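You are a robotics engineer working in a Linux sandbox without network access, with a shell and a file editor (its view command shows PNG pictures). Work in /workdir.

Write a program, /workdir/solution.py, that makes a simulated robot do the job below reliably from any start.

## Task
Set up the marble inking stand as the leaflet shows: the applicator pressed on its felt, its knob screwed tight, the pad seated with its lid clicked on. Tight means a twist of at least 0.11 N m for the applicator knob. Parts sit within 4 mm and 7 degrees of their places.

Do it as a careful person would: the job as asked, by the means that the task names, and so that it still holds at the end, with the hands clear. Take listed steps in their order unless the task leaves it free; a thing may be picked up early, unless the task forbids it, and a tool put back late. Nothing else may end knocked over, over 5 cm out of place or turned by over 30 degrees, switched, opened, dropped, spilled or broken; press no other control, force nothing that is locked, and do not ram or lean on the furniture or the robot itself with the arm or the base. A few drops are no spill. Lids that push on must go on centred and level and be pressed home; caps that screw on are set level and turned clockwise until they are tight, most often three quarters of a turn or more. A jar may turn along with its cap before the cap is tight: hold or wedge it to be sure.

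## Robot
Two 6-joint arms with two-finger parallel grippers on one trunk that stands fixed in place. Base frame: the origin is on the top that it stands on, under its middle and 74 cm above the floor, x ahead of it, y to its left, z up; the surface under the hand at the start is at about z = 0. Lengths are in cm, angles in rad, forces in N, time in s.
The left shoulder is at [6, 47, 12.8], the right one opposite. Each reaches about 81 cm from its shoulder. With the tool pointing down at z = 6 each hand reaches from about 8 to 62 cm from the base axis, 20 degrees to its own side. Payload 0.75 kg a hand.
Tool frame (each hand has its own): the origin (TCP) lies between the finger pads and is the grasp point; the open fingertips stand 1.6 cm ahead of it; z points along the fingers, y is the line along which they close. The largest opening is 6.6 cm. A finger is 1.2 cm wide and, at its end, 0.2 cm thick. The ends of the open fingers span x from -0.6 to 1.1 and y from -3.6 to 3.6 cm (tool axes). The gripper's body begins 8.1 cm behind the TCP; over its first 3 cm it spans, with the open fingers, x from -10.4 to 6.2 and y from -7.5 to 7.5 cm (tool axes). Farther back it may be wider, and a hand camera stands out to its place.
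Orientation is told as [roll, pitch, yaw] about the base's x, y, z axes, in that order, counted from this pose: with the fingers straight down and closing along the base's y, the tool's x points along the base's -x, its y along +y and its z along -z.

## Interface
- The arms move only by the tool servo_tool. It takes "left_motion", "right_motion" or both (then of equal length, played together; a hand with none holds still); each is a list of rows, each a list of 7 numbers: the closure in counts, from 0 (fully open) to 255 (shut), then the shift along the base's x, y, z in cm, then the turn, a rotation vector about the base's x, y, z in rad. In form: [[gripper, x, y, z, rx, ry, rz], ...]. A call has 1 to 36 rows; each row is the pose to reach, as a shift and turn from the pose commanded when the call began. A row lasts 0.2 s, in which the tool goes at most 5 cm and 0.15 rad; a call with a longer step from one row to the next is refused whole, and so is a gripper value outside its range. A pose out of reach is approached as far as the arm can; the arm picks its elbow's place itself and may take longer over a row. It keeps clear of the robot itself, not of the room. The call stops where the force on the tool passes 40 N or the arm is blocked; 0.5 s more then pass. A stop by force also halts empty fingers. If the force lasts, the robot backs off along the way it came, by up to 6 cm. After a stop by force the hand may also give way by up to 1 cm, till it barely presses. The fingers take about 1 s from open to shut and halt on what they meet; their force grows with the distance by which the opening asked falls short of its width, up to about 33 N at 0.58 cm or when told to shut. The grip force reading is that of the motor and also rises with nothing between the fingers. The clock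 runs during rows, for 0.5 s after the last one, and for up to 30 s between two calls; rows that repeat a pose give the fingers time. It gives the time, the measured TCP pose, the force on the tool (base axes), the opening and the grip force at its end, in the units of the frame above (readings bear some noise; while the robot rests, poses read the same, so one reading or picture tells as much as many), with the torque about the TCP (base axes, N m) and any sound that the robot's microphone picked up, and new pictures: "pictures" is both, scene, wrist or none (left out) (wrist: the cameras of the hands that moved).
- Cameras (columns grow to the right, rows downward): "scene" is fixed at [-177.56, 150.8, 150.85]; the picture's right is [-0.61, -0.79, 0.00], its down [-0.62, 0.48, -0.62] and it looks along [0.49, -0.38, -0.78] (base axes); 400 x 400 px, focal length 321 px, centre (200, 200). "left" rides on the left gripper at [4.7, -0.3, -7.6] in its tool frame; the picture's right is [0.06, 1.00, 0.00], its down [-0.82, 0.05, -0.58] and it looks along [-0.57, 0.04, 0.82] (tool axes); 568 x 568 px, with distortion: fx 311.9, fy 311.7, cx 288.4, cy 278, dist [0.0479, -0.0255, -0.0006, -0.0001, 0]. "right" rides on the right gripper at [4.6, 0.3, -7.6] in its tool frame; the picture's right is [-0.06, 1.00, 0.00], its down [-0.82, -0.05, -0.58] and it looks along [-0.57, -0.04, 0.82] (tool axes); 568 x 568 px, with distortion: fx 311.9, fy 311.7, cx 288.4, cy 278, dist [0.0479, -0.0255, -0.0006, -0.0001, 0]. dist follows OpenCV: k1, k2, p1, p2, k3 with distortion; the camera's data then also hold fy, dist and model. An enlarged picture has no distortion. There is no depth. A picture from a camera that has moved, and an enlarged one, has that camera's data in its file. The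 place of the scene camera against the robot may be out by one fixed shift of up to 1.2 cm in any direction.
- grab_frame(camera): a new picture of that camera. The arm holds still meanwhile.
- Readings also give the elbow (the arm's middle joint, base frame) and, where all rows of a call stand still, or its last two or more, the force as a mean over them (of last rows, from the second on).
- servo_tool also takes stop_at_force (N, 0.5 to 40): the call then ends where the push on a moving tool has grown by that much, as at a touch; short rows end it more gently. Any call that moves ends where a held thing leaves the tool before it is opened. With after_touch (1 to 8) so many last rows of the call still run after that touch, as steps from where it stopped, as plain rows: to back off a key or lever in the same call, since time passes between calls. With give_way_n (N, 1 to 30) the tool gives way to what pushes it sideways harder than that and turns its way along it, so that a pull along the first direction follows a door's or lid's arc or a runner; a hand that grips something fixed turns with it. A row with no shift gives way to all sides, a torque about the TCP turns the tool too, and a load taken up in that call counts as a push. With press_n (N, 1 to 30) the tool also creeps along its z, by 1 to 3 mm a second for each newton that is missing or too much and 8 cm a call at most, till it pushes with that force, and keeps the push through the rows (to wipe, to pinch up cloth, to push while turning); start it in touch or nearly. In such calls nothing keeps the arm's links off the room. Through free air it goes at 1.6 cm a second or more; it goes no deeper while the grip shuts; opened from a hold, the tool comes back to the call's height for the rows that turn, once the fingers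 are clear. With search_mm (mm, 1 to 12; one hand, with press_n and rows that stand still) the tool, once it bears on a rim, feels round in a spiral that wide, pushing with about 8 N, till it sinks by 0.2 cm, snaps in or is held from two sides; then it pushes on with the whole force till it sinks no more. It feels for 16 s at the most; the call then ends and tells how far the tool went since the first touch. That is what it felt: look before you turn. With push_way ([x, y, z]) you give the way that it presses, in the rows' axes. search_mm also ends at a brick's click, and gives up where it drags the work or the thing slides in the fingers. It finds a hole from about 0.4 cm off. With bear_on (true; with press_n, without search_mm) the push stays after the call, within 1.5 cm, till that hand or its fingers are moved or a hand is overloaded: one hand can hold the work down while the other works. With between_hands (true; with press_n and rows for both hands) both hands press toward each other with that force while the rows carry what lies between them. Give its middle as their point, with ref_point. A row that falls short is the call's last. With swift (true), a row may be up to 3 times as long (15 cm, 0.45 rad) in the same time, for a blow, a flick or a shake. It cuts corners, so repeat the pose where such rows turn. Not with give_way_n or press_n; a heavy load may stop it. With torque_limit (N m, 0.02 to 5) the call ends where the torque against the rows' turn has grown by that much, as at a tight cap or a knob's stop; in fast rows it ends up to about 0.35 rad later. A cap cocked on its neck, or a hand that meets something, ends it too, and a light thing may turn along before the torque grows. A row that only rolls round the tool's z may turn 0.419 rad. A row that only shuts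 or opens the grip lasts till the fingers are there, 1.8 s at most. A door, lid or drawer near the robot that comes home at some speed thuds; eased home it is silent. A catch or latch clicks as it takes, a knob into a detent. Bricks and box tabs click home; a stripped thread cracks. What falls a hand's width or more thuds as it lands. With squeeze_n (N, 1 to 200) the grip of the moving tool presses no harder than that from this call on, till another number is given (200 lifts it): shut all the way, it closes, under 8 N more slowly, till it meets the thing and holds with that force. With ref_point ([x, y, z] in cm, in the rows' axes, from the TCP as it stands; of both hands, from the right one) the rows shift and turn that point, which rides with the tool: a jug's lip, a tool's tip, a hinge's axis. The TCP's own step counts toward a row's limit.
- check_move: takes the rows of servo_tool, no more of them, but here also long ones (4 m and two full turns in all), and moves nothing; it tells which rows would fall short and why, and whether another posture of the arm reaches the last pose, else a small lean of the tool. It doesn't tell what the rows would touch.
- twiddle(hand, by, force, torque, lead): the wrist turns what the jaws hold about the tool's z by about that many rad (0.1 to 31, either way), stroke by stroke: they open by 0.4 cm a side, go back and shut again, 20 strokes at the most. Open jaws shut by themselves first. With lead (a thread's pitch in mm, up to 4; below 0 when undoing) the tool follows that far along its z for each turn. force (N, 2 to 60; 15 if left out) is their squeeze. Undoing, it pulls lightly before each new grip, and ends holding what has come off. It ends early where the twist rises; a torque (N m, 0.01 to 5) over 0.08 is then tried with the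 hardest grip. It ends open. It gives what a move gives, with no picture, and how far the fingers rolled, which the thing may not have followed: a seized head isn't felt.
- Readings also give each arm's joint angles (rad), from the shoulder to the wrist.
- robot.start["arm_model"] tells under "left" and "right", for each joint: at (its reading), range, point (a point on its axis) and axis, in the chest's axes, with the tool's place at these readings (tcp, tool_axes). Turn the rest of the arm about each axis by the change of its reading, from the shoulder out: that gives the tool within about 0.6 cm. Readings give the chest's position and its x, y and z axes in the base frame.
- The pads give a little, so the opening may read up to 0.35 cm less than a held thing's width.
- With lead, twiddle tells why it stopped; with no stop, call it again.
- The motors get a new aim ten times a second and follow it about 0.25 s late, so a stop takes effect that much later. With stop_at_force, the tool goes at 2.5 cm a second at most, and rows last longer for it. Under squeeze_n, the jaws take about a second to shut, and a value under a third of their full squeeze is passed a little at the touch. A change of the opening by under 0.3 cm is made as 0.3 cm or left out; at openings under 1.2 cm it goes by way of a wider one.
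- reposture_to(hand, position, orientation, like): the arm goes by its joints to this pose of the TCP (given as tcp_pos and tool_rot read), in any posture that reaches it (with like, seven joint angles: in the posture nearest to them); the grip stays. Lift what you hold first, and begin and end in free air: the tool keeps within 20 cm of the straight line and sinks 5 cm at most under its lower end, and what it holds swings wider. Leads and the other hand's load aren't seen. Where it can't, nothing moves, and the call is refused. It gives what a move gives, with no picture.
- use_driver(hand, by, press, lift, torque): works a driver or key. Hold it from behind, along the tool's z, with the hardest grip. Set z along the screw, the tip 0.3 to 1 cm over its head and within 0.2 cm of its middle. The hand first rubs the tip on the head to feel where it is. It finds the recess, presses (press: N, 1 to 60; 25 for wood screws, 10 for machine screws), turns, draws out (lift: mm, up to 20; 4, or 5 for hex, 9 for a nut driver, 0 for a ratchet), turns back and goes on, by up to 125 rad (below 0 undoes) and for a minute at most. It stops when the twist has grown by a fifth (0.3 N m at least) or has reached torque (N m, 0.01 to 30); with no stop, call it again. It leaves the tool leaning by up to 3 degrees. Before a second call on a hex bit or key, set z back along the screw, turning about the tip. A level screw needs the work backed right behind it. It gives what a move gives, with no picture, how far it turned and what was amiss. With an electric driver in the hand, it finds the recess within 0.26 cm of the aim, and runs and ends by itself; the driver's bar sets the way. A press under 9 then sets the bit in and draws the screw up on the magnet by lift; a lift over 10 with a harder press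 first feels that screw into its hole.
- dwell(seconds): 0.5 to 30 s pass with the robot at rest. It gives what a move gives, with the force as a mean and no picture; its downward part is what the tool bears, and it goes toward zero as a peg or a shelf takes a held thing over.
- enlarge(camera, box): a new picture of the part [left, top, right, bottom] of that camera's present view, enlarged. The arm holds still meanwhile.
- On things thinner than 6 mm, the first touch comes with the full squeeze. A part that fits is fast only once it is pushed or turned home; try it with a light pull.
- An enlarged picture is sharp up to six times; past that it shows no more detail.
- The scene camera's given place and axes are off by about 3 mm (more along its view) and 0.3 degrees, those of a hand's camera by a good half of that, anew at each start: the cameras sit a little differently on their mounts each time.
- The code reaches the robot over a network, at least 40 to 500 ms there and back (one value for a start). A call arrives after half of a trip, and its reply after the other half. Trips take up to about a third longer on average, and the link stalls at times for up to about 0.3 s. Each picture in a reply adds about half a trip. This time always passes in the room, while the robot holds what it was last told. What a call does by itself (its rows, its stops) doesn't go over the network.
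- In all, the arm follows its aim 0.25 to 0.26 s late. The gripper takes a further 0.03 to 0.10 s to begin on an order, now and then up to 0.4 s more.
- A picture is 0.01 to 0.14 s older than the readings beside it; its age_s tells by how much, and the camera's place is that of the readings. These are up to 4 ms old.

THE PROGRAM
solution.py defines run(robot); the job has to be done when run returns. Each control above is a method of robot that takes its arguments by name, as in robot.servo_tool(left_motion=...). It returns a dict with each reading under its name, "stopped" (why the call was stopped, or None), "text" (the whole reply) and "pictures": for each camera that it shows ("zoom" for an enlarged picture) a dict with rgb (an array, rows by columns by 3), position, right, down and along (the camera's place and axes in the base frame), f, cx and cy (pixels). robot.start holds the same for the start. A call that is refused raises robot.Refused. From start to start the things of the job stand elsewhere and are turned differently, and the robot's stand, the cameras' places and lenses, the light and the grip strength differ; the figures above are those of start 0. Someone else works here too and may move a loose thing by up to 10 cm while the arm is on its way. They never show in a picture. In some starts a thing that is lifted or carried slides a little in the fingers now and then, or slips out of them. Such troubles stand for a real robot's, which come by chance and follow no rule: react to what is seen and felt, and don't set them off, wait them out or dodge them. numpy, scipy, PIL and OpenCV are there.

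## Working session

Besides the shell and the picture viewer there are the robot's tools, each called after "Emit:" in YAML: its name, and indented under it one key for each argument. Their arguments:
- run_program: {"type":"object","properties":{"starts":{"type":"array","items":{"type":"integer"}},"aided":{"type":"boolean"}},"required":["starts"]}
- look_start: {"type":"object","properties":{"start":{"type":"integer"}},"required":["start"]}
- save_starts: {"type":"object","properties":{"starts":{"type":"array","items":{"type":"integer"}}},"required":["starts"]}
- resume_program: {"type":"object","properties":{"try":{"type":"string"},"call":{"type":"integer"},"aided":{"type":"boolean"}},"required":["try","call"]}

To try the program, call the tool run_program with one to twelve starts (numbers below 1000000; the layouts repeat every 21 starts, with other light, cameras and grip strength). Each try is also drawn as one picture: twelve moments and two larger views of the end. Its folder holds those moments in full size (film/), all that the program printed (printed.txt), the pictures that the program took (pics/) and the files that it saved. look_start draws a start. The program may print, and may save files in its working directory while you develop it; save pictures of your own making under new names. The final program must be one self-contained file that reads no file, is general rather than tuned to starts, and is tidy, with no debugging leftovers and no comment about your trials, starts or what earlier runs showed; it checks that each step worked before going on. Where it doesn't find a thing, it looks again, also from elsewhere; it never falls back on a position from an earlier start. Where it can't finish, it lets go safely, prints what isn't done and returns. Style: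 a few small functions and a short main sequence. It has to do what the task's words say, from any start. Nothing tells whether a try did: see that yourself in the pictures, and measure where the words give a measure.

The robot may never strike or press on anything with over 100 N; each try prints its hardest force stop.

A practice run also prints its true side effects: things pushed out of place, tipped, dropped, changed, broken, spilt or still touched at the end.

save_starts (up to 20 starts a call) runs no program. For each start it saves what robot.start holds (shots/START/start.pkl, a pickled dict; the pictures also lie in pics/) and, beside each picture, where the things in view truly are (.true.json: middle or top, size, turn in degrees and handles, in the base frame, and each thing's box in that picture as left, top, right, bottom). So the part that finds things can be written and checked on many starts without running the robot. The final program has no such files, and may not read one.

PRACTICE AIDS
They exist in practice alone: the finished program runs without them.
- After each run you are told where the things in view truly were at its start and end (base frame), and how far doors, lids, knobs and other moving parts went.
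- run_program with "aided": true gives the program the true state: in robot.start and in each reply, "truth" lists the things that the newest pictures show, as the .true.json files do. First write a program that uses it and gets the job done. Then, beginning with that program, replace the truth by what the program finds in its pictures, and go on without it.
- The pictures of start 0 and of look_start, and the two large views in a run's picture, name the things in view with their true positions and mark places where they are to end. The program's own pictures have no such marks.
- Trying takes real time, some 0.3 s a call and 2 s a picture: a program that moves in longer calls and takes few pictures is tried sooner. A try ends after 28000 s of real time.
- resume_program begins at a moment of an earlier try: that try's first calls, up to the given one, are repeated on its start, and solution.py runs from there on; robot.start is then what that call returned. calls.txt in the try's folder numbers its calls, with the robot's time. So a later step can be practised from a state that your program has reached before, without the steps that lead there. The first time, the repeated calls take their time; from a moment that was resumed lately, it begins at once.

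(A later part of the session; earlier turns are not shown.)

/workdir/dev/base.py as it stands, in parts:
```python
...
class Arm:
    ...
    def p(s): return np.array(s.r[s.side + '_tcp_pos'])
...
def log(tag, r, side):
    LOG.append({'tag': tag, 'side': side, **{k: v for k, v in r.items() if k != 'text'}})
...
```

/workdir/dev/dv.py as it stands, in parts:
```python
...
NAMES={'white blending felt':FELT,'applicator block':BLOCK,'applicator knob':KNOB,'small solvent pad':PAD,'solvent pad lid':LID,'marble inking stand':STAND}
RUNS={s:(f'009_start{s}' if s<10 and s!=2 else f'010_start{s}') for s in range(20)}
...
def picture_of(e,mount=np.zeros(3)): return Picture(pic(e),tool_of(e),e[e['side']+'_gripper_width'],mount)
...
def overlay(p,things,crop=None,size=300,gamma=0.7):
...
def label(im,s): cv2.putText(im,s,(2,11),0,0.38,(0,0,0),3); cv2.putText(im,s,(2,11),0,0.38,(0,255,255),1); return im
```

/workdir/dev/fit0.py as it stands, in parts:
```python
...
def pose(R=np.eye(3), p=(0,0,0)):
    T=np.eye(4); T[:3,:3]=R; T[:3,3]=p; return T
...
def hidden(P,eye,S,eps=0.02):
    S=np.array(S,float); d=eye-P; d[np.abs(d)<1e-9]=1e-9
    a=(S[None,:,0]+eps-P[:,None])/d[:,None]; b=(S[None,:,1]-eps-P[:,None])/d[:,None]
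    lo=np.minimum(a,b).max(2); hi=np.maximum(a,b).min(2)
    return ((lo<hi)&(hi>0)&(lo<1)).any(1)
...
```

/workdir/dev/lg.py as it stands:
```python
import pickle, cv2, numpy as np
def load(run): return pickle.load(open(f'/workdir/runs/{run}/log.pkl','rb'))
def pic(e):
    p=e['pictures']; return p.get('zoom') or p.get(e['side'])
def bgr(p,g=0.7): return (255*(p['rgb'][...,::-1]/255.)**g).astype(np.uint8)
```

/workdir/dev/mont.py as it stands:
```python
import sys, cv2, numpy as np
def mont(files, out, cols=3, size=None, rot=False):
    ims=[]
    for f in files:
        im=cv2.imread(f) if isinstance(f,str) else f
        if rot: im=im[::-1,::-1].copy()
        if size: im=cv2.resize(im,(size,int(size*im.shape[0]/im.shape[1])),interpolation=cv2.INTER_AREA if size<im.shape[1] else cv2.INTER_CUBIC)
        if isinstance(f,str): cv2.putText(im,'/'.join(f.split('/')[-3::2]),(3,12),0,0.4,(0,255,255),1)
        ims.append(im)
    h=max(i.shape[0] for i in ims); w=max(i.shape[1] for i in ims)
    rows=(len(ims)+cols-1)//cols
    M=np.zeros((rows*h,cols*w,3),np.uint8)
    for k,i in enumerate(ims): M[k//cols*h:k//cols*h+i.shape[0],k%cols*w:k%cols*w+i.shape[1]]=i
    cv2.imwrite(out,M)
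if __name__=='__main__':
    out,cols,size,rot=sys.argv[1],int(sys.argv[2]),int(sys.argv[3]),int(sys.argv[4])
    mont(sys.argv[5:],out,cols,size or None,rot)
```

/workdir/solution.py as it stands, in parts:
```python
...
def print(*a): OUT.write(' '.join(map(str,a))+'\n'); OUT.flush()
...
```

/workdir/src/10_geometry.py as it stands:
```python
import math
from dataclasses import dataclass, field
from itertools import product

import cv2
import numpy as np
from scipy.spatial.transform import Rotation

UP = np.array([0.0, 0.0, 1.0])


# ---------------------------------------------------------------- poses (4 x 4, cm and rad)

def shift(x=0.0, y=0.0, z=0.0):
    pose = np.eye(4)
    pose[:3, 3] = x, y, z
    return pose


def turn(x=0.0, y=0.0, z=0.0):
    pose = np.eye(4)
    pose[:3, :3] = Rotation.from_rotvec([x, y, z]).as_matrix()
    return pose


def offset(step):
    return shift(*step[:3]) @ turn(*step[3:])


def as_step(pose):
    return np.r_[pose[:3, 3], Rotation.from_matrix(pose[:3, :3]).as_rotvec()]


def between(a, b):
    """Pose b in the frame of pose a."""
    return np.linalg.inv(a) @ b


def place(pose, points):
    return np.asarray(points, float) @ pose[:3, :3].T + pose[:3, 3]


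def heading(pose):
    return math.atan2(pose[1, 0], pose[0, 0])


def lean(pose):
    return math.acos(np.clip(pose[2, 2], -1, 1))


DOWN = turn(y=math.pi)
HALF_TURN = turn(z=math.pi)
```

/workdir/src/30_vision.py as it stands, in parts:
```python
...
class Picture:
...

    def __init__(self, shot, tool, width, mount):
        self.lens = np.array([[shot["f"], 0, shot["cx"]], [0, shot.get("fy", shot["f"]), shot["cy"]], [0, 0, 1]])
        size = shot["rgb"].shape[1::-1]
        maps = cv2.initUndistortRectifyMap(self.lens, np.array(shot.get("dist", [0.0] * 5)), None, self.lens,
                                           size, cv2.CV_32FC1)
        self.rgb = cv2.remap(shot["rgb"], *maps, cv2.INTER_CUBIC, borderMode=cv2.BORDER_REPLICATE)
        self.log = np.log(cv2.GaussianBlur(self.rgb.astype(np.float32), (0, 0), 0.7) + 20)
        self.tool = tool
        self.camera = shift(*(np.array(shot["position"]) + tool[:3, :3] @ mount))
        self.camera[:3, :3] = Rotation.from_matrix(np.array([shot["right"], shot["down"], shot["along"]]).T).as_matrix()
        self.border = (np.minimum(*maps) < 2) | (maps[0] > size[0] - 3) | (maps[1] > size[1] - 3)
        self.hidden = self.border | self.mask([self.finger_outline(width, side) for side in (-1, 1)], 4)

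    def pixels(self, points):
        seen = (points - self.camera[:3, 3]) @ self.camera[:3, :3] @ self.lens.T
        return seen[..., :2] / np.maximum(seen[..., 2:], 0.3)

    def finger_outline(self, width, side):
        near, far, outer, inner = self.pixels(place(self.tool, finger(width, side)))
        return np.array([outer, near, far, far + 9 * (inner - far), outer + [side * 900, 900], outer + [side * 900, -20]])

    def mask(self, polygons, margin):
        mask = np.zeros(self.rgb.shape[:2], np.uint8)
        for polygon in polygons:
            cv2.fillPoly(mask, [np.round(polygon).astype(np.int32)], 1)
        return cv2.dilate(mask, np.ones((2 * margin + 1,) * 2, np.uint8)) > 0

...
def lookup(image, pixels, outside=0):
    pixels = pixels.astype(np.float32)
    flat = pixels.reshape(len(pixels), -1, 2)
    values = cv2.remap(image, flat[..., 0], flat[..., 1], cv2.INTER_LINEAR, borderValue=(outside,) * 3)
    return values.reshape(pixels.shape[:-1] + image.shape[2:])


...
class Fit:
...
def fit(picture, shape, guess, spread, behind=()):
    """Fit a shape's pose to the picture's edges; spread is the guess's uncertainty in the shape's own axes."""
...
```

View /tmp/m.png

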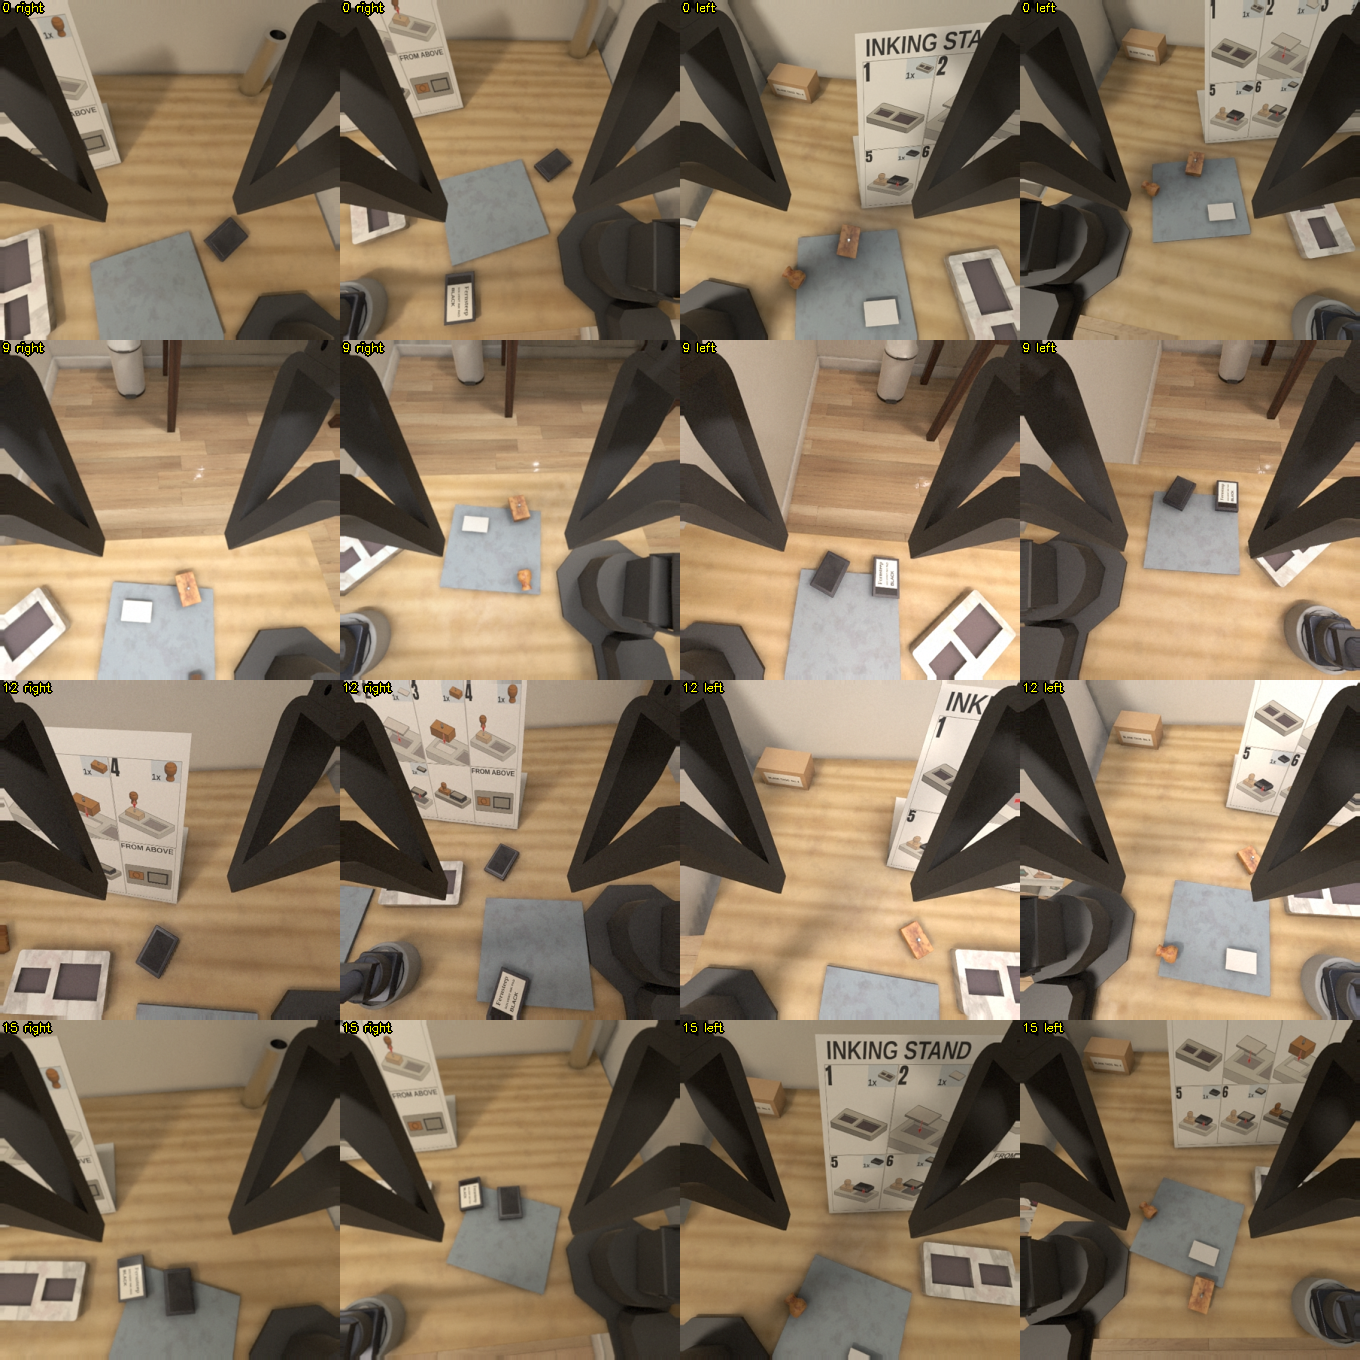

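```bash
cd /workdir; cat > /tmp/spot.py <<'E'
import sys; sys.path.insert(0,'/workdir/dev')
from dv import *
CELL=0.35
GRID=np.stack(np.meshgrid(np.arange(-14,42,CELL),np.arange(-50,50,CELL),indexing='ij'),axis=-1)
def rect(l,w,tone,x=0):
    out=[]
    for k,(h,s) in enumerate([(l,w),(w,l)]*2):
        for t in np.linspace(-0.4,0.4,max(3,round(s/1.1))):
            c,sn=math.cos(k*math.pi/2),math.sin(k*math.pi/2)
            out.append((x+c*h/2-sn*t*s,sn*h/2+c*t*s,k*math.pi/2,tone))
    return out
PLANS={'stand':(2.1,rect(17.6,9.6,WHITE)+rect(5.76,3.76,DARK,-4.7)+rect(7.76,5.36,DARK,3.6)),
 'lid':(1.6,rect(7.8,5.5,DARK)+rect(5.3,4.25,WHITE,.67)),'pad':(1.3,rect(7.8,5.5,DARK)),'felt':(1.8,rect(5.4,3.4,WHITE)),
 'block':(1.5,rect(5.9,4.0,WOOD)),'knob':(2.0,rect(3.7,2.4,WOOD))}
def spot(p,name,n=3):
    z,plan=PLANS[name]
    px=p.pixels(np.dstack([GRID,np.full(GRID.shape[:2],z)]))
    top=lookup(cv2.GaussianBlur(p.log,(0,0),0.6),px); blind=cv2.dilate(lookup(p.hidden.astype(np.float32),px,1),np.ones((5,5),np.uint8))>0
    maps={}
    for tone in {e[3] for e in plan}:
        t=cv2.GaussianBlur(top@np.float32(tone),(0,0),1.0); gy,gx=np.gradient(t)[::-1]
        mag=np.hypot(gx,gy)
        for k in range(36):
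            a=k*math.pi/18; f=-(gx*math.cos(a)+gy*math.sin(a))
            r=np.maximum(f,0)**3/(mag**2+1e-9)/(mag+0.02)
            r=cv2.dilate(np.where(blind,0,r).astype(np.float32),np.ones((3,3),np.uint8))
            maps[tone,k]=np.pad(np.where(blind,0.3,r),40)
    H,W=blind.shape; S=np.zeros((36,H,W),np.float32)
    for k in range(36):
        a=k*math.pi/18
        for x,y,d,tone in plan:
            i,j=40+round((x*math.cos(a)-y*math.sin(a))/CELL),40+round((x*math.sin(a)+y*math.cos(a))/CELL)
            S[k]+=maps[tone,(k+round(d*18/math.pi))%36][i:i+H,j:j+W]
    S/=len(plan); best=S.max(0); out=[]
    for _ in range(n):
        i,j=np.unravel_index(cv2.GaussianBlur(best,(0,0),1).argmax(),best.shape); out.append((best[i,j],*GRID[i,j],S[:,i,j].argmax()*10))
        best[np.linalg.norm(GRID-GRID[i,j],axis=-1)<4]=0
    return out
if __name__=='__main__':
  t0=time.time()
  for s,r in RUNS.items():
    L=[e for e in load(r) if e['tag']=='survey']; P=[picture_of(e) for e in L]
    T={NAMES[t['name']].name:t for e in L for t in e['truth'] if t['name'] in NAMES}
    line=f'{s:2d} '
    for name in PLANS:
        C=[c for p in P for c in spot(p,name)]
        who=lambda c:next((n for n,t in T.items() if np.hypot(*(np.array(c[1:3])-t['centre'][:2]))<(7 if n=='stand' else 4)),None)
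        good=max([c[0] for c in C if who(c)==name],default=0); bad=max([c for c in C if who(c)!=name]); 
        line+=f"{name} {good:.2f}/{bad[0]:.2f}{'!' if bad[0]>good else ' '}{(who(bad) or f'{bad[1]:.0f},{bad[2]:.0f}'):7s}|"
    print(line)
  print(time.time()-t0)
E
python3 /tmp/spot.py
```

```text
 0 stand 0.64/0.48 28,3   |lid 0.86/0.65 stand  |pad 0.87/0.93!stand  |felt 0.88/0.92!lid    |block 0.83/0.80 12,-2  |knob 0.85/0.77 block  |
 1 stand 0.73/0.61 22,-8  |lid 0.83/0.67 stand  |pad 0.89/0.93!stand  |felt 0.71/0.91!lid    |block 0.76/0.86!stand  |knob 0.85/0.72 stand  |
 2 stand 0.84/0.59 15,-9  |lid 0.87/0.64 felt   |pad 0.89/0.91!stand  |felt 0.87/0.90!lid    |block 0.80/0.87!stand  |knob 0.87/0.80 stand  |
 3 stand 0.72/0.58 16,-7  |lid 0.87/0.67 stand  |pad 0.81/0.89!stand  |felt 0.87/0.91!lid    |block 0.85/0.90!stand  |knob 0.88/0.82 block  |
 4 stand 0.70/0.60 27,2   |lid 0.88/0.65 stand  |pad 0.86/0.93!stand  |felt 0.86/0.93!lid    |block 0.82/0.81 stand  |knob 0.77/0.73 40,17  |
 5 stand 0.71/0.59 29,-6  |lid 0.87/0.62 felt   |pad 0.91/0.84 lid    |felt 0.87/0.93!lid    |block 0.84/0.89!stand  |knob 0.85/0.78 stand  |
 6 stand 0.76/0.64 29,4   |lid 0.89/0.70 stand  |pad 0.89/0.93!stand  |felt 0.00/0.93!lid    |block 0.81/0.71 18,-1  |knob 0.00/0.87!9,30   |
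 7 stand 0.66/0.51 7,1    |lid 0.89/0.72 stand  |pad 0.88/0.94!stand  |felt 0.86/0.92!lid    |block 0.76/0.89!12,1   |knob 0.78/0.81!stand  |
 8 stand 0.74/0.46 10,6   |lid 0.90/0.69 stand  |pad 0.84/0.93!stand  |felt 0.87/0.89!lid    |block 0.89/0.81 pad    |knob 0.84/0.81 block  |
 9 stand 0.74/0.48 23,-3  |lid 0.87/0.73 2,1    |pad 0.89/0.93!stand  |felt 0.86/0.93!lid    |block 0.82/0.90!stand  |knob 0.83/0.74 block  |
10 stand 0.66/0.51 11,-2  |lid 0.81/0.60 felt   |pad 0.91/0.79 stand  |felt 0.84/0.90!lid    |block 0.80/0.91!stand  |knob 0.85/0.80 40,-19 |
11 stand 0.64/0.50 9,-6   |lid 0.87/0.71 stand  |pad 0.86/0.93!stand  |felt 0.86/0.91!lid    |block 0.79/0.82!13,-3  |knob 0.86/0.82 39,-16 |
12 stand 0.75/0.58 36,-20 |lid 0.70/0.68 2,-3   |pad 0.87/0.93!stand  |felt 0.87/0.81 lid    |block 0.80/0.89!stand  |knob 0.87/0.85 stand  |
13 stand 0.78/0.57 28,8   |lid 0.85/0.61 stand  |pad 0.88/0.81 lid    |felt 0.85/0.93!lid    |block 0.84/0.89!stand  |knob 0.87/0.81 block  |
14 stand 0.82/0.61 29,3   |lid 0.87/0.70 stand  |pad 0.90/0.93!stand  |felt 0.86/0.92!lid    |block 0.85/0.84 stand  |knob 0.87/0.81 stand  |
15 stand 0.77/0.59 22,-10 |lid 0.87/0.65 2,-0   |pad 0.87/0.93!stand  |felt 0.88/0.93!lid    |block 0.76/0.86!stand  |knob 0.86/0.81 stand  |
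16 stand 0.75/0.56 16,-6  |lid 0.82/0.66 stand  |pad 0.90/0.85 stand  |felt 0.87/0.91!lid    |block 0.68/0.90!stand  |knob 0.86/0.77 block  |
17 stand 0.67/0.54 24,6   |lid 0.00/0.85!17,-23 |pad 0.00/0.80!16,-23 |felt 0.86/0.91!16,-26 |block 0.78/0.89!stand  |knob 0.87/0.81 stand  |
18 stand 0.69/0.59 25,3   |lid 0.85/0.70 stand  |pad 0.86/0.94!stand  |felt 0.87/0.91!lid    |block 0.74/0.82!stand  |knob 0.81/0.71 1,22   |
19 stand 0.85/0.55 27,12  |lid 0.75/0.70 stand  |pad 0.89/0.93!stand  |felt 0.86/0.91!13,-22 |block 0.83/0.90!stand  |knob 0.87/0.84 stand  |
24.13366937637329
```

```bash
cd /workdir; cat > /tmp/f.py <<'E'
import sys; sys.path.insert(0,'/tmp')
from spot import *
st={}
for s,r in RUNS.items():
    L=[e for e in load(r) if e['tag']=='survey']; P=[picture_of(e) for e in L]
    T={NAMES[t['name']].name:t for e in load(r) for t in e['truth'] if t['name'] in NAMES and e['tag']=='survey'}
    if len(T)<6: print(s,list(T))
    for p in P:
        px=p.pixels(np.dstack([GRID,np.zeros(GRID.shape[:2])])); top=lookup(p.log,px); ok=lookup(p.hidden.astype(np.float32),px,1)==0
        warm=top[ok]; warm=warm[(warm[:,0]-warm[:,2]>0.2)]
        tab=np.median(warm,axis=0); st.setdefault('table',[]).append(np.r_[tab[0]-tab[1],tab[2]-tab[1],tab[1]]); st.setdefault('table0',[]).append(np.median(top[ok],axis=0)-tab)
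        for name in PLANS:
            if name not in T: continue
            for c in spot(p,name):
                if np.hypot(*(np.array(c[1:3])-T[name]['centre'][:2]))<3.5 and c[0]>0.75:
                    q=np.array([[c[1]+a,c[2]+b,2] for a in (-.7,0,.7) for b in (-.7,0,.7)]); v=np.median(lookup(p.log,p.pixels(q)[None])[0],axis=0)-tab
                    st.setdefault(name,[]).append(np.r_[v[0]-v[1],v[2]-v[1],v[1]]); break
for k,v in st.items(): print(k,len(v),*np.percentile(v,[0,10,50,90,100],axis=0).T)
E
python3 /tmp/f.py
```

```text
table 80 [0.16 0.19 0.23 0.25 0.27] [-0.42 -0.39 -0.36 -0.32 -0.3 ] [4.76 4.89 4.99 5.21 5.34]
table0 80 [-0.14 -0.09 -0.06 -0.03  0.  ] [-0.07 -0.04 -0.02 -0.01  0.03] [0.   0.01 0.02 0.04 0.07]
pad 23 [-0.18 -0.17 -0.15 -0.14 -0.13] [0.28 0.29 0.3  0.32 0.33] [-1.14 -1.04 -0.95 -0.87 -0.85]
lid 28 [-0.23 -0.21 -0.15 -0.13 -0.12] [0.19 0.22 0.23 0.28 0.34] [0.15 0.3  0.39 0.51 0.59]
felt 21 [-0.25 -0.19 -0.15 -0.15 -0.14] [0.25 0.26 0.27 0.28 0.31] [0.28 0.31 0.35 0.38 0.4 ]
block 26 [0.06 0.08 0.13 0.16 0.21] [-0.1  -0.06  0.03  0.07  0.08] [-0.57 -0.41 -0.23 -0.1  -0.01]
knob 29 [0.16 0.19 0.2  0.23 0.27] [-0.18 -0.15 -0.1  -0.02  0.01] [-0.64 -0.55 -0.3  -0.21 -0.13]
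stand 5 [-0.14 -0.12 -0.08 -0.05 -0.04] [0.26 0.28 0.31 0.32 0.32] [-0.47 -0.46 -0.43 -0.06  0.15]
```

```bash
cd /workdir; cat > src/20_shapes.py <<'E'


# ---------------------------------------------------------------- the things, as convex pieces

# Weights on log R, G, B that make a piece stand out from the table.
WHITE, DARK, WOOD, STEEL = (0, 0.2, 0.8), (-0.3, -0.7, 0), (2.2, -2.4, 0), (-1.5, 0, 1.5)


def slab(length, width, low, high, x=0.0, bevel=0.0):
    corners = np.array(list(product((-1, 1), repeat=3)), float)
    half = np.array([length, width, high - low]) / 2 - bevel
    rounding = np.array([d for d in product((0, 1), repeat=3) if any(d)], float)
    rounding *= bevel / np.linalg.norm(rounding, axis=1, keepdims=True)
    return (corners[:, None] * (half + rounding)).reshape(-1, 3) + [x, 0, (low + high) / 2]


def turned(*profile):
    angles = np.linspace(0, 2 * math.pi, 40, endpoint=False)
    return np.array([[r * math.cos(a), r * math.sin(a), z] for r, z in profile for a in angles])


@dataclass(eq=False)
class Shape:
    """Solid pieces that give the outline, and marks on top of them; z = 0 is the underside."""
    name: str
    tone: tuple
    size: tuple
    pieces: list
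    marks: list = field(default_factory=list)


STAND_TOP, POCKET_FLOOR, SMALL_POCKET, LARGE_POCKET = 2.1, 1.45, -4.7, 3.6
BLOCK_TOP, STUD_TOP, PAD_SHOULDER, LID_TOP, KNOB_TOP = 1.85, 3.0, 1.35, 1.3, 3.8

STAND = Shape("stand", WHITE, (17.6, 9.6, STAND_TOP),
              [np.vstack([turned((0.8, STAND_TOP)) + [8 * a, 4 * b, 0] for a in (-1, 1) for b in (-1, 1)])],
              [(slab(5.76, 3.76, STAND_TOP, STAND_TOP, SMALL_POCKET), DARK),
               (slab(7.76, 5.36, STAND_TOP, STAND_TOP, LARGE_POCKET), DARK)])
FELT = Shape("felt", WHITE, (5.4, 3.4, 0.3), [slab(5.4, 3.4, 0, 0.3, bevel=0.1)])
BLOCK = Shape("block", WOOD, (5.6, 3.6, BLOCK_TOP), [slab(5.6, 3.6, 0, BLOCK_TOP, bevel=0.15)],
              [(turned((0.3, BLOCK_TOP), (0.3, STUD_TOP)), STEEL)])
PAD = Shape("pad", DARK, (7.6, 5.2, 2.3),
            [slab(7.6, 5.2, 0, PAD_SHOULDER, bevel=0.12), slab(7.2, 4.8, 1, 1.9, bevel=0.08),
             slab(6.4, 4.0, 1, 2.3, bevel=0.12)])
LID = Shape("lid", DARK, (7.6, 5.2, LID_TOP), [slab(7.6, 5.2, 0, LID_TOP, bevel=0.04)],
            [(slab(5.3, 4.25, LID_TOP, LID_TOP, 0.67), WHITE)])
KNOB = Shape("knob", WOOD, (3.5, 2.3, 2.8),
             [turned((0.98, 0), (1.0, 0.3), (0.77, 0.8)), turned((0.77, 0.8), (0.77, 1.38)),
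              turned((0.77, 1.38), (1.09, 1.75), (1.3, 2.07), (1.39, 2.45), (1.4, 2.7), (1.36, 3.1), (1.2, 3.5),
                     (0.95, KNOB_TOP))])
ON_ITS_SIDE = shift(z=1.4) @ turn(y=math.pi / 2) @ shift(z=-2.1)


def finger(width, side):
    """Tip corners (near and far from the camera) and a point up each of their edges, in the tool frame."""
    points = np.array([[1.13, 0, 1.55], [0.08, 0, 1.55], [1.76, 2.3, -2.43], [-1.62, 0.47, -3.0]])
    return (points + [0, width / 2, 0]) * [1, side, 1]
E
python3 - <<'E'
s=open('/workdir/src/30_vision.py').read()
s=s.replace('''        self.hidden = self.border | self.mask([self.finger_outline(width, side) for side in (-1, 1)], 4)
''','''        self.hidden = self.border | self.mask([self.finger_outline(width, side) for side in (-1, 1)], 4)
        warm = self.log[~self.hidden & (self.log[..., 0] - self.log[..., 2] > 0.3)]
        self.table = np.median(warm, axis=0) if table is None else table
''').replace("def __init__(self, shot, tool, width, mount):","def __init__(self, shot, tool, width, mount, table=None):")
s+='''

CELL, TURNS = 0.35, 36


def plan_edges(shape):
    """Points on the rectangles that a shape shows from above: x, y, outward direction (in steps) and tone."""
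    rectangles = [(shape.size[0] + 0.2, shape.size[1] + 0.2, 0, shape.tone)]
    rectangles += [(*np.ptp(cloud, axis=0)[:2], cloud[:, 0].mean(), tone) for cloud, tone in shape.marks if tone != STEEL]
    for length, width, x, tone in rectangles:
        for quarter, (out, across) in enumerate([(length, width), (width, length)] * 2):
            for along in np.linspace(-0.4, 0.4, max(3, round(across / 1.1))):
                point = complex(out / 2, along * across) * 1j ** quarter + x
                yield point, quarter * TURNS // 4, tone


def spot(picture, shape, grid, allowed):
    """Score and flat pose of the best match of a shape's rectangles on a level grid of points."""
    pixels = picture.pixels(grid)
    view = lookup(cv2.GaussianBlur(picture.log, (0, 0), 0.6), pixels) - picture.table
    blind = cv2.dilate(lookup(picture.hidden.astype(np.float32), pixels, 1), np.ones((5, 5), np.uint8)) > 0
    edges, margin = list(plan_edges(shape)), 32
    directions = np.exp(2j * np.pi * np.arange(TURNS) / TURNS)
    falls = {}
    for tone in {tone for _, _, tone in edges}:
        level = view @ np.float32(tone)
        dx, dy = np.gradient(cv2.GaussianBlur(np.maximum(level, 0) if tone == shape.tone else level, (0, 0), 1))
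        steep = np.hypot(dx, dy) + 1e-6
        for k, way in enumerate(directions):
            fall = np.maximum(-(dx * way.real + dy * way.imag) / steep, 0) ** 3 * steep / (steep + 0.025) * ~blind
            fall = cv2.dilate(fall.astype(np.float32), np.ones((3, 3), np.uint8))
            falls[tone, k] = np.pad(np.where(blind, 0.3, fall), margin)
    scores = np.zeros((TURNS, *blind.shape), np.float32)
    for (k, way), (point, outward, tone) in product(enumerate(directions), edges):
        i, j = margin + round((point * way).real / CELL), margin + round((point * way).imag / CELL)
        scores[k] += falls[tone, (k + outward) % TURNS][i:i + blind.shape[0], j:j + blind.shape[1]] / len(edges)
    scores = gaussian_filter(scores, (0.7, 1, 1), mode="wrap") * allowed
    k, i, j = np.unravel_index(scores.argmax(), scores.shape)
    return float(scores[k, i, j]), shift(*grid[i, j]) @ turn(z=2 * math.pi * k / TURNS)


def level_grid(middle, reach):
    xs, ys = (np.arange(m - r, m + r, CELL) for m, r in zip(middle, reach))
    return np.stack(np.meshgrid(xs, ys, [middle[2]], indexing="ij"), axis=-1)[:, :, 0]
'''
open('/workdir/src/30_vision.py','w').write(s)
s=open('/workdir/src/10_geometry.py').read()
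s=s.replace("from scipy.spatial","from scipy.ndimage import gaussian_filter\nfrom scipy.spatial")
open('/workdir/src/10_geometry.py','w').write(s)
E
cat > /tmp/g.py <<'E'
import sys; sys.path.insert(0,'/workdir/dev')
from dv import *
t0=time.time()
for s,r in RUNS.items():
    L=[e for e in load(r) if e['tag']=='survey']; P=[picture_of(e) for e in L]
    T={NAMES[t['name']].name:t for e in L for t in e['truth'] if t['name'] in NAMES}
    line=f'{s:2d} '
    g=level_grid((12,0,1.7),(26,48))
    allowed=(np.hypot(g[...,0],g[...,1])>8)&(np.hypot(g[...,0]-6,abs(g[...,1])-47)>10.5)
    for sh in (STAND,LID,PAD,BLOCK,FELT,KNOB):
        sc,G=max((spot(p,sh,g,allowed) for p in P),key=lambda x:x[0])
        q=place(np.linalg.inv(G),g); 
        allowed=allowed&((abs(q[...,0])>sh.size[0]/2+1.2)|(abs(q[...,1])>sh.size[1]/2+1.2))
        far=np.linalg.norm(g-G[:3,3],axis=-1)>7
        s2=max(spot(p,sh,g,allowed&far)[0] for p in P)
        t=T[sh.name]; d=np.hypot(*(G[:2,3]-t['centre'][:2])); dy=(math.degrees(heading(G))-t['yaw']+90)%180-90
        line+=f"{sh.name} {sc:.2f}/{s2:.2f} {d:4.1f} {dy:3.0f}|"
    print(line,flush=True)
print(time.time()-t0)
E
python3 /tmp/g.py
```

```text
 0 stand 0.57/0.45  3.8  -8|lid 0.76/0.55  0.8  -3|pad 0.79/0.53  1.5   4|block 0.70/0.51  1.5  -9|felt 0.75/0.57  1.3  -4|knob 0.74/0.37  0.9  81|
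 1 stand 0.65/0.42  1.1  -0|lid 0.72/0.55  1.3   1|pad 0.83/0.54  1.2   5|block 0.70/0.47  1.7  -6|felt 0.63/0.45  1.7  -1|knob 0.72/0.36  1.7 -89|
 2 stand 0.74/0.42  1.7  -2|lid 0.76/0.55  1.5  -1|pad 0.83/0.53  1.5  -1|block 0.70/0.45  0.8  -1|felt 0.75/0.56  2.2   6|knob 0.71/0.49  3.2 -78|
 3 stand 0.65/0.40  0.2  -1|lid 0.77/0.52  0.6  -2|pad 0.75/0.60  0.4   4|block 0.77/0.51  1.4   3|felt 0.74/0.59  1.6  -7|knob 0.73/0.41  0.8 -88|
 4 stand 0.63/0.39  1.7   1|lid 0.78/0.50  2.0   1|pad 0.79/0.57  1.7   5|block 0.69/0.54  1.1  -3|felt 0.74/0.56  1.5   0|knob 0.70/0.39  1.6 -58|
 5 stand 0.64/0.42  1.8   2|lid 0.77/0.56  1.7  -0|pad 0.84/0.58  2.2   2|block 0.76/0.49  0.4  -6|felt 0.74/0.46  0.8  -1|knob 0.72/0.41  0.6  89|
 6 stand 0.66/0.41  4.8  -1|lid 0.76/0.55  1.3  -2|pad 0.82/0.57  1.6   3|block 0.70/0.46  4.1   3|felt 0.76/0.49  4.4   1|knob 0.72/0.50  3.9 -85|
 7 stand 0.59/0.43  1.5  -1|lid 0.79/0.52  2.0   2|pad 0.81/0.51  0.4  -2|block 0.69/0.51  1.2   1|felt 0.76/0.61  0.7   0|knob 0.66/0.42  0.3  75|
 8 stand 0.66/0.40  1.6  -6|lid 0.81/0.52  1.4  -2|pad 0.78/0.50  1.7   4|block 0.73/0.48  0.2  -8|felt 0.75/0.60  1.1  -2|knob 0.71/0.37  0.5  82|
 9 stand 0.65/0.40  2.8  -1|lid 0.74/0.53  2.7   1|pad 0.83/0.48  2.9   2|block 0.69/0.41  1.5  -1|felt 0.74/0.51  1.2  -3|knob 0.67/0.43  1.0  84|
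10 stand 0.58/0.41  3.2   3|lid 0.71/0.50  1.7  -5|pad 0.85/0.56  1.5  -3|block 0.71/0.53  2.1  -6|felt 0.74/0.57  2.0  -1|knob 0.74/0.42  1.3  87|
11 stand 0.58/0.43  2.0  -1|lid 0.75/0.54  1.3  -5|pad 0.80/0.54  1.1  -3|block 0.71/0.46  1.1  -4|felt 0.77/0.63  1.2  -5|knob 0.72/0.37  0.8  89|
12 stand 0.65/0.43  3.0 -10|lid 0.62/0.56  3.2 -11|pad 0.82/0.61  4.7  -1|block 0.67/0.50  0.6   1|felt 0.74/0.63  1.0  -5|knob 0.73/0.56  0.7  81|
13 stand 0.70/0.40  0.2   5|lid 0.75/0.50  1.4  -2|pad 0.82/0.56  2.0  -3|block 0.70/0.41  0.8   2|felt 0.74/0.53  0.8  -3|knob 0.69/0.35  1.0 -87|
14 stand 0.69/0.44  4.0  -3|lid 0.76/0.53  1.6   4|pad 0.84/0.53  1.5   2|block 0.70/0.46  2.6   2|felt 0.73/0.58  3.7  -4|knob 0.71/0.38  2.5  87|
15 stand 0.68/0.50  2.8   6|lid 0.75/0.53  1.1   6|pad 0.82/0.53  1.7   1|block 0.69/0.51  1.6  -3|felt 0.74/0.65  1.8   1|knob 0.72/0.36  1.2 -88|
16 stand 0.66/0.43  1.1  -2|lid 0.71/0.56  0.4   2|pad 0.83/0.53  0.8  -1|block 0.60/0.45  2.4  -1|felt 0.74/0.61  2.7  -4|knob 0.69/0.40  2.4 -85|
17 stand 0.60/0.40  1.7  -0|lid 0.74/0.52  4.0   3|pad 0.74/0.59  3.9  -7|block 0.71/0.43  1.5   2|felt 0.74/0.58  1.4   0|knob 0.72/0.43  1.1  89|
18 stand 0.61/0.42  2.1  -1|lid 0.74/0.54  1.2  -1|pad 0.79/0.55  0.5   2|block 0.68/0.57  2.6  -1|felt 0.76/0.65  2.2   2|knob 0.68/0.37  2.3  82|
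19 stand 0.75/0.41  1.9   5|lid 0.66/0.53  3.9   1|pad 0.81/0.54  3.5  -1|block 0.75/0.47  1.6  -2|felt 0.73/0.56  1.2  -1|knob 0.72/0.43  0.6 -85|
66.62177896499634
```

```bash
cd /workdir; cat >> src/30_vision.py <<'E'


def find(picture, shape, near, reach=11):
    """The best fit of a shape anywhere within reach of a point."""
    spread = (0.5, 0.5, 1.0, 0.07, 0.07, 0.1) if shape in (STAND, FELT) else (0.5, 0.5, 1.0, 0.2, 0.2, 0.1)
    starts = [np.eye(4), HALF_TURN] if shape is LID else [np.eye(4)]
    if shape is KNOB:
        spread = (1.0, 0.5, 0.5, 0.15, 0.15, 1e-3)
        starts = [ON_ITS_SIDE, HALF_TURN @ ON_ITS_SIDE, np.eye(4)]
    fits = []
    for rise in (-1.5, 0, 1.5):
        grid = level_grid((*near[:2], 1.8 + rise), (reach + shape.size[0] / 2,) * 2)
        score, flat = spot(picture, shape, grid, np.linalg.norm(grid[..., :2] - near[:2], axis=-1) < reach)
        top = shape.size[2] * (1 if shape in (STAND, LID) else 0.5)
        fits += [fit(picture, shape, flat @ shift(z=-top) @ start, spread) for start in starts if score > 0.4]
    return max(fits, key=lambda found: found.support * found.shown, default=Fit(np.eye(4)))
E
cat > /tmp/h.py <<'E'
import sys; sys.path.insert(0,'/workdir/dev')
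from dv import *
res={}; t0=time.time(); n=0
for s,r in RUNS.items():
    L=load(r); tab={e['side']:picture_of(e).table for e in L if e['tag']=='survey'}
    for tag,sh in NAMES.items():
        if len(sys.argv)>1 and sh.name not in sys.argv: continue
        E=[e for e in L if e['tag']==tag]; F=[]
        for e in E:
            t=[t for t in e['truth'] if t['name']==tag]
            if not t: continue
            p=picture_of(e); p.table=tab[e['side']]
            f=find(p,sh,np.array(t[0]['centre']),6); F.append((f,p,t[0])); n+=1
        if len(F)<2: continue
        d=min((as_step(between(F[0][0].pose,F[1][0].pose@H)) for H in ([np.eye(4),HALF_TURN] if sh not in(KNOB,) else [np.eye(4)])),key=lambda d:np.linalg.norm(d[3:]))
        if sh is KNOB: d[3:]=np.cross(F[0][0].pose[:3,2],F[1][0].pose[:3,2]); d[:3]=place(F[0][0].pose,[0,0,2])-place(F[1][0].pose,[0,0,2])
        res.setdefault(sh,[]).append((s,min(F[0][0].support,F[1][0].support),np.linalg.norm(d[:3]),math.degrees(np.linalg.norm(d[3:])),F))
print((time.time()-t0)/n)
ims=[]
for sh,v in res.items():
    a=np.array([x[:4] for x in v]); print(sh.name,len(a),'support',np.percentile(a[:,1],[0,10,50]),'dpos',np.percentile(a[:,2],[50,80,90,100]),'drot',np.percentile(a[:,3],[50,80,90,100]))
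    for x in sorted(v,key=lambda x:-x[3])[:3 if len(res)>2 else 6]:
        for f,p,t in x[4]:
            ims.append(label(overlay(p,[(sh,f.pose)],size=220),f'{sh.name} {x[0]} {f.support:.2f} tilt {math.degrees(lean(f.pose)):.0f}/{t["tilt"]} d{x[3]:.0f}'))
mont(ims,'/tmp/m.png',6)
E
python3 /tmp/h.py
```

```text
0.23667130768299102
felt 20 support [0.98 1.   1.  ] dpos [0.17 0.27 0.32 0.4 ] drot [0.56 0.75 0.79 0.94]
block 20 support [0.61 0.72 0.86] dpos [0.3  0.39 0.46 8.03] drot [ 5.5   7.26  8.72 84.55]
knob 20 support [0.7  0.72 0.78] dpos [0.26 0.41 0.77 1.  ] drot [2.79 6.04 6.57 7.33]
pad 20 support [0.   0.49 0.88] dpos [ 0.48  2.42  8.01 26.74] drot [ 4.58 10.6  17.06 89.4 ]
lid 20 support [0.73 0.8  0.88] dpos [ 0.27  0.43  0.82 10.65] drot [ 1.37  1.89  2.39 81.68]
stand 20 support [0.73 0.78 0.95] dpos [0.28 0.34 0.47 0.66] drot [0.87 1.44 2.21 8.57]
```

View /tmp/m.png

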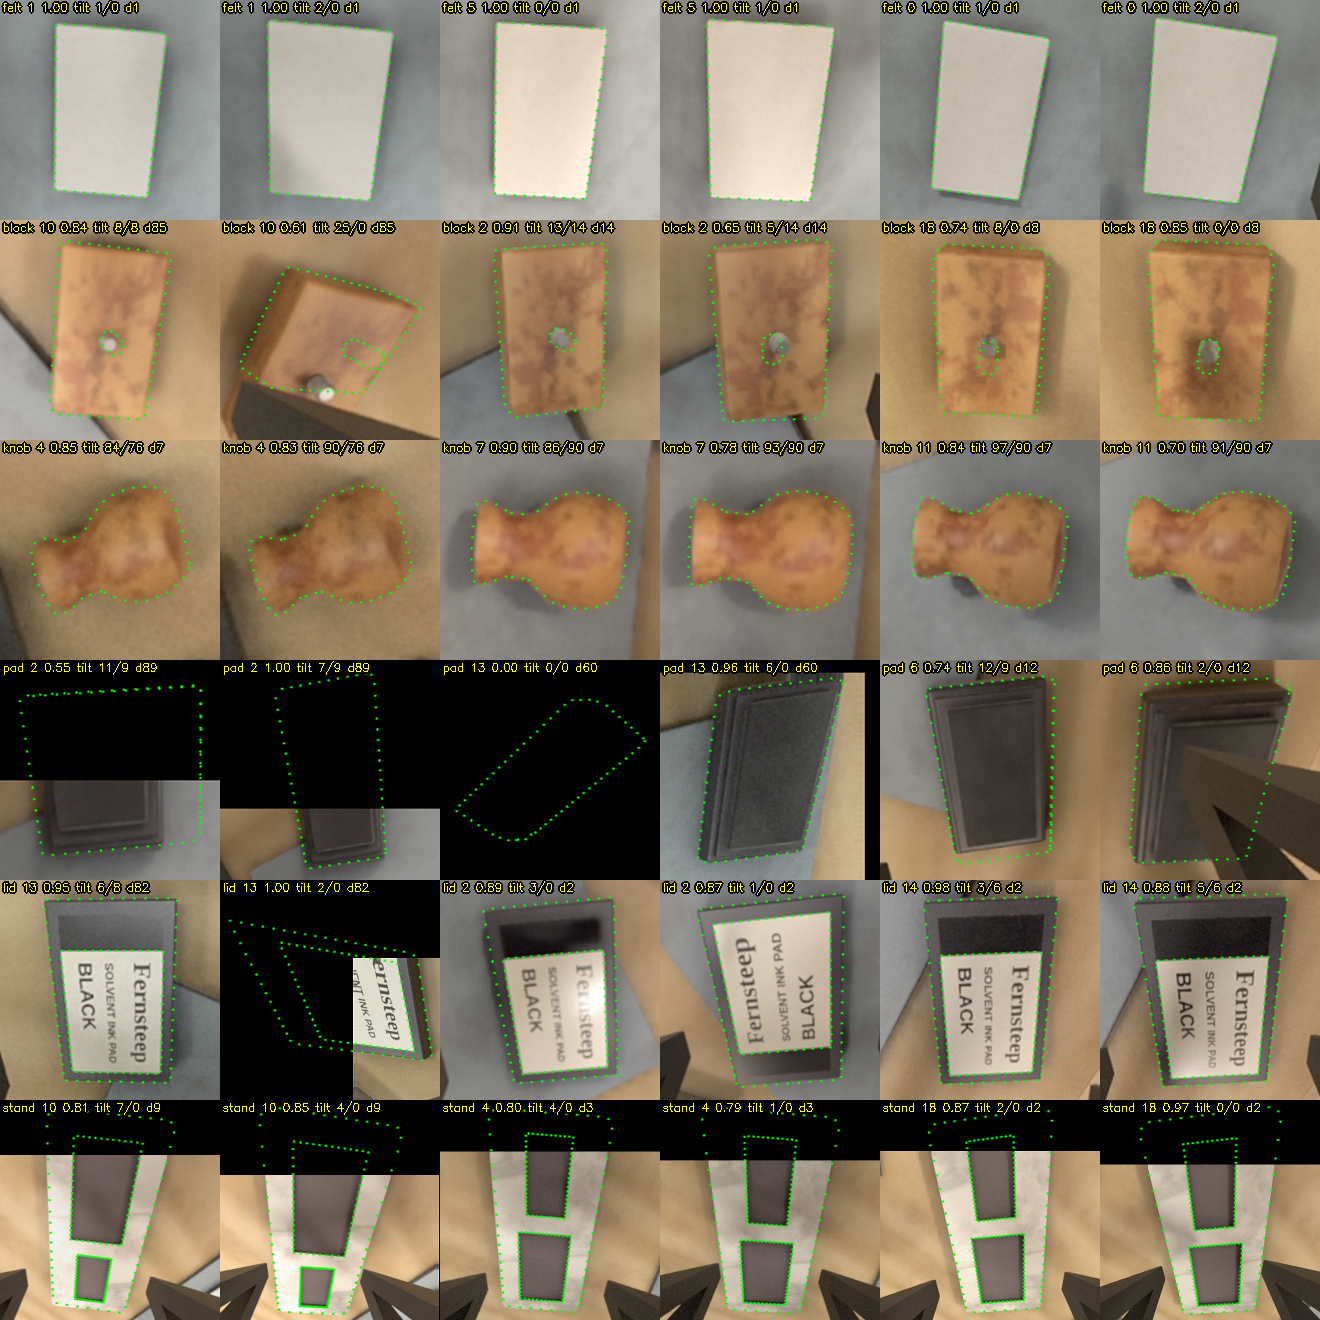

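```bash
cd /workdir; cat > /tmp/i.py <<'E'
import sys; sys.path.insert(0,'/workdir/dev')
from dv import *
def tips(width): return Shape('fingers',DARK,None,[finger(width,s) for s in (-1,1)])
out={'left':[],'right':[]}; ims=[]
for s,r in RUNS.items():
    L=[e for e in load(r) if e['tag']=='survey']
    for side in out:
        ds=[]
        for e in L:
            if e['side']!=side: continue
            p=picture_of(e); p.hidden=p.border; sh=tips(e[side+'_gripper_width'])
            f=fit(p,sh,p.tool,[.2,.2,.2,.002,.002,.002]); ds.append(np.r_[-as_step(between(p.tool,f.pose))[:3],f.support])
            if s in (0,9) and len(ds)==1:
                for sg in (-1,1):
                    c=p.pixels(place(f.pose,finger(6.59,sg)[0])); ims.append(overlay(p,[(sh,f.pose)],crop=(c[0]+sg*30,c[1]+30,80),size=320))
        out[side].append(ds)
for side,v in out.items():
    v=np.array(v); print(side,'mean',v.mean((0,1)),'sd',v.mean(1).std(0),'rep',np.abs(v[:,0]-v[:,1]).max(0),np.median(np.abs(v[:,0]-v[:,1]),axis=0))
mont(ims,'/tmp/m.png',4)
E
python3 /tmp/i.py
```

```text
left mean [0.19 0.06 0.1  0.68] sd [0.14 0.13 0.16 0.01] rep [0.06 0.05 0.04 0.11] [0.02 0.01 0.01 0.02]
right mean [ 0.19  0.07 -0.04  0.69] sd [0.13 0.12 0.18 0.02] rep [0.06 0.07 0.02 0.11] [0.01 0.02 0.01 0.01]
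```

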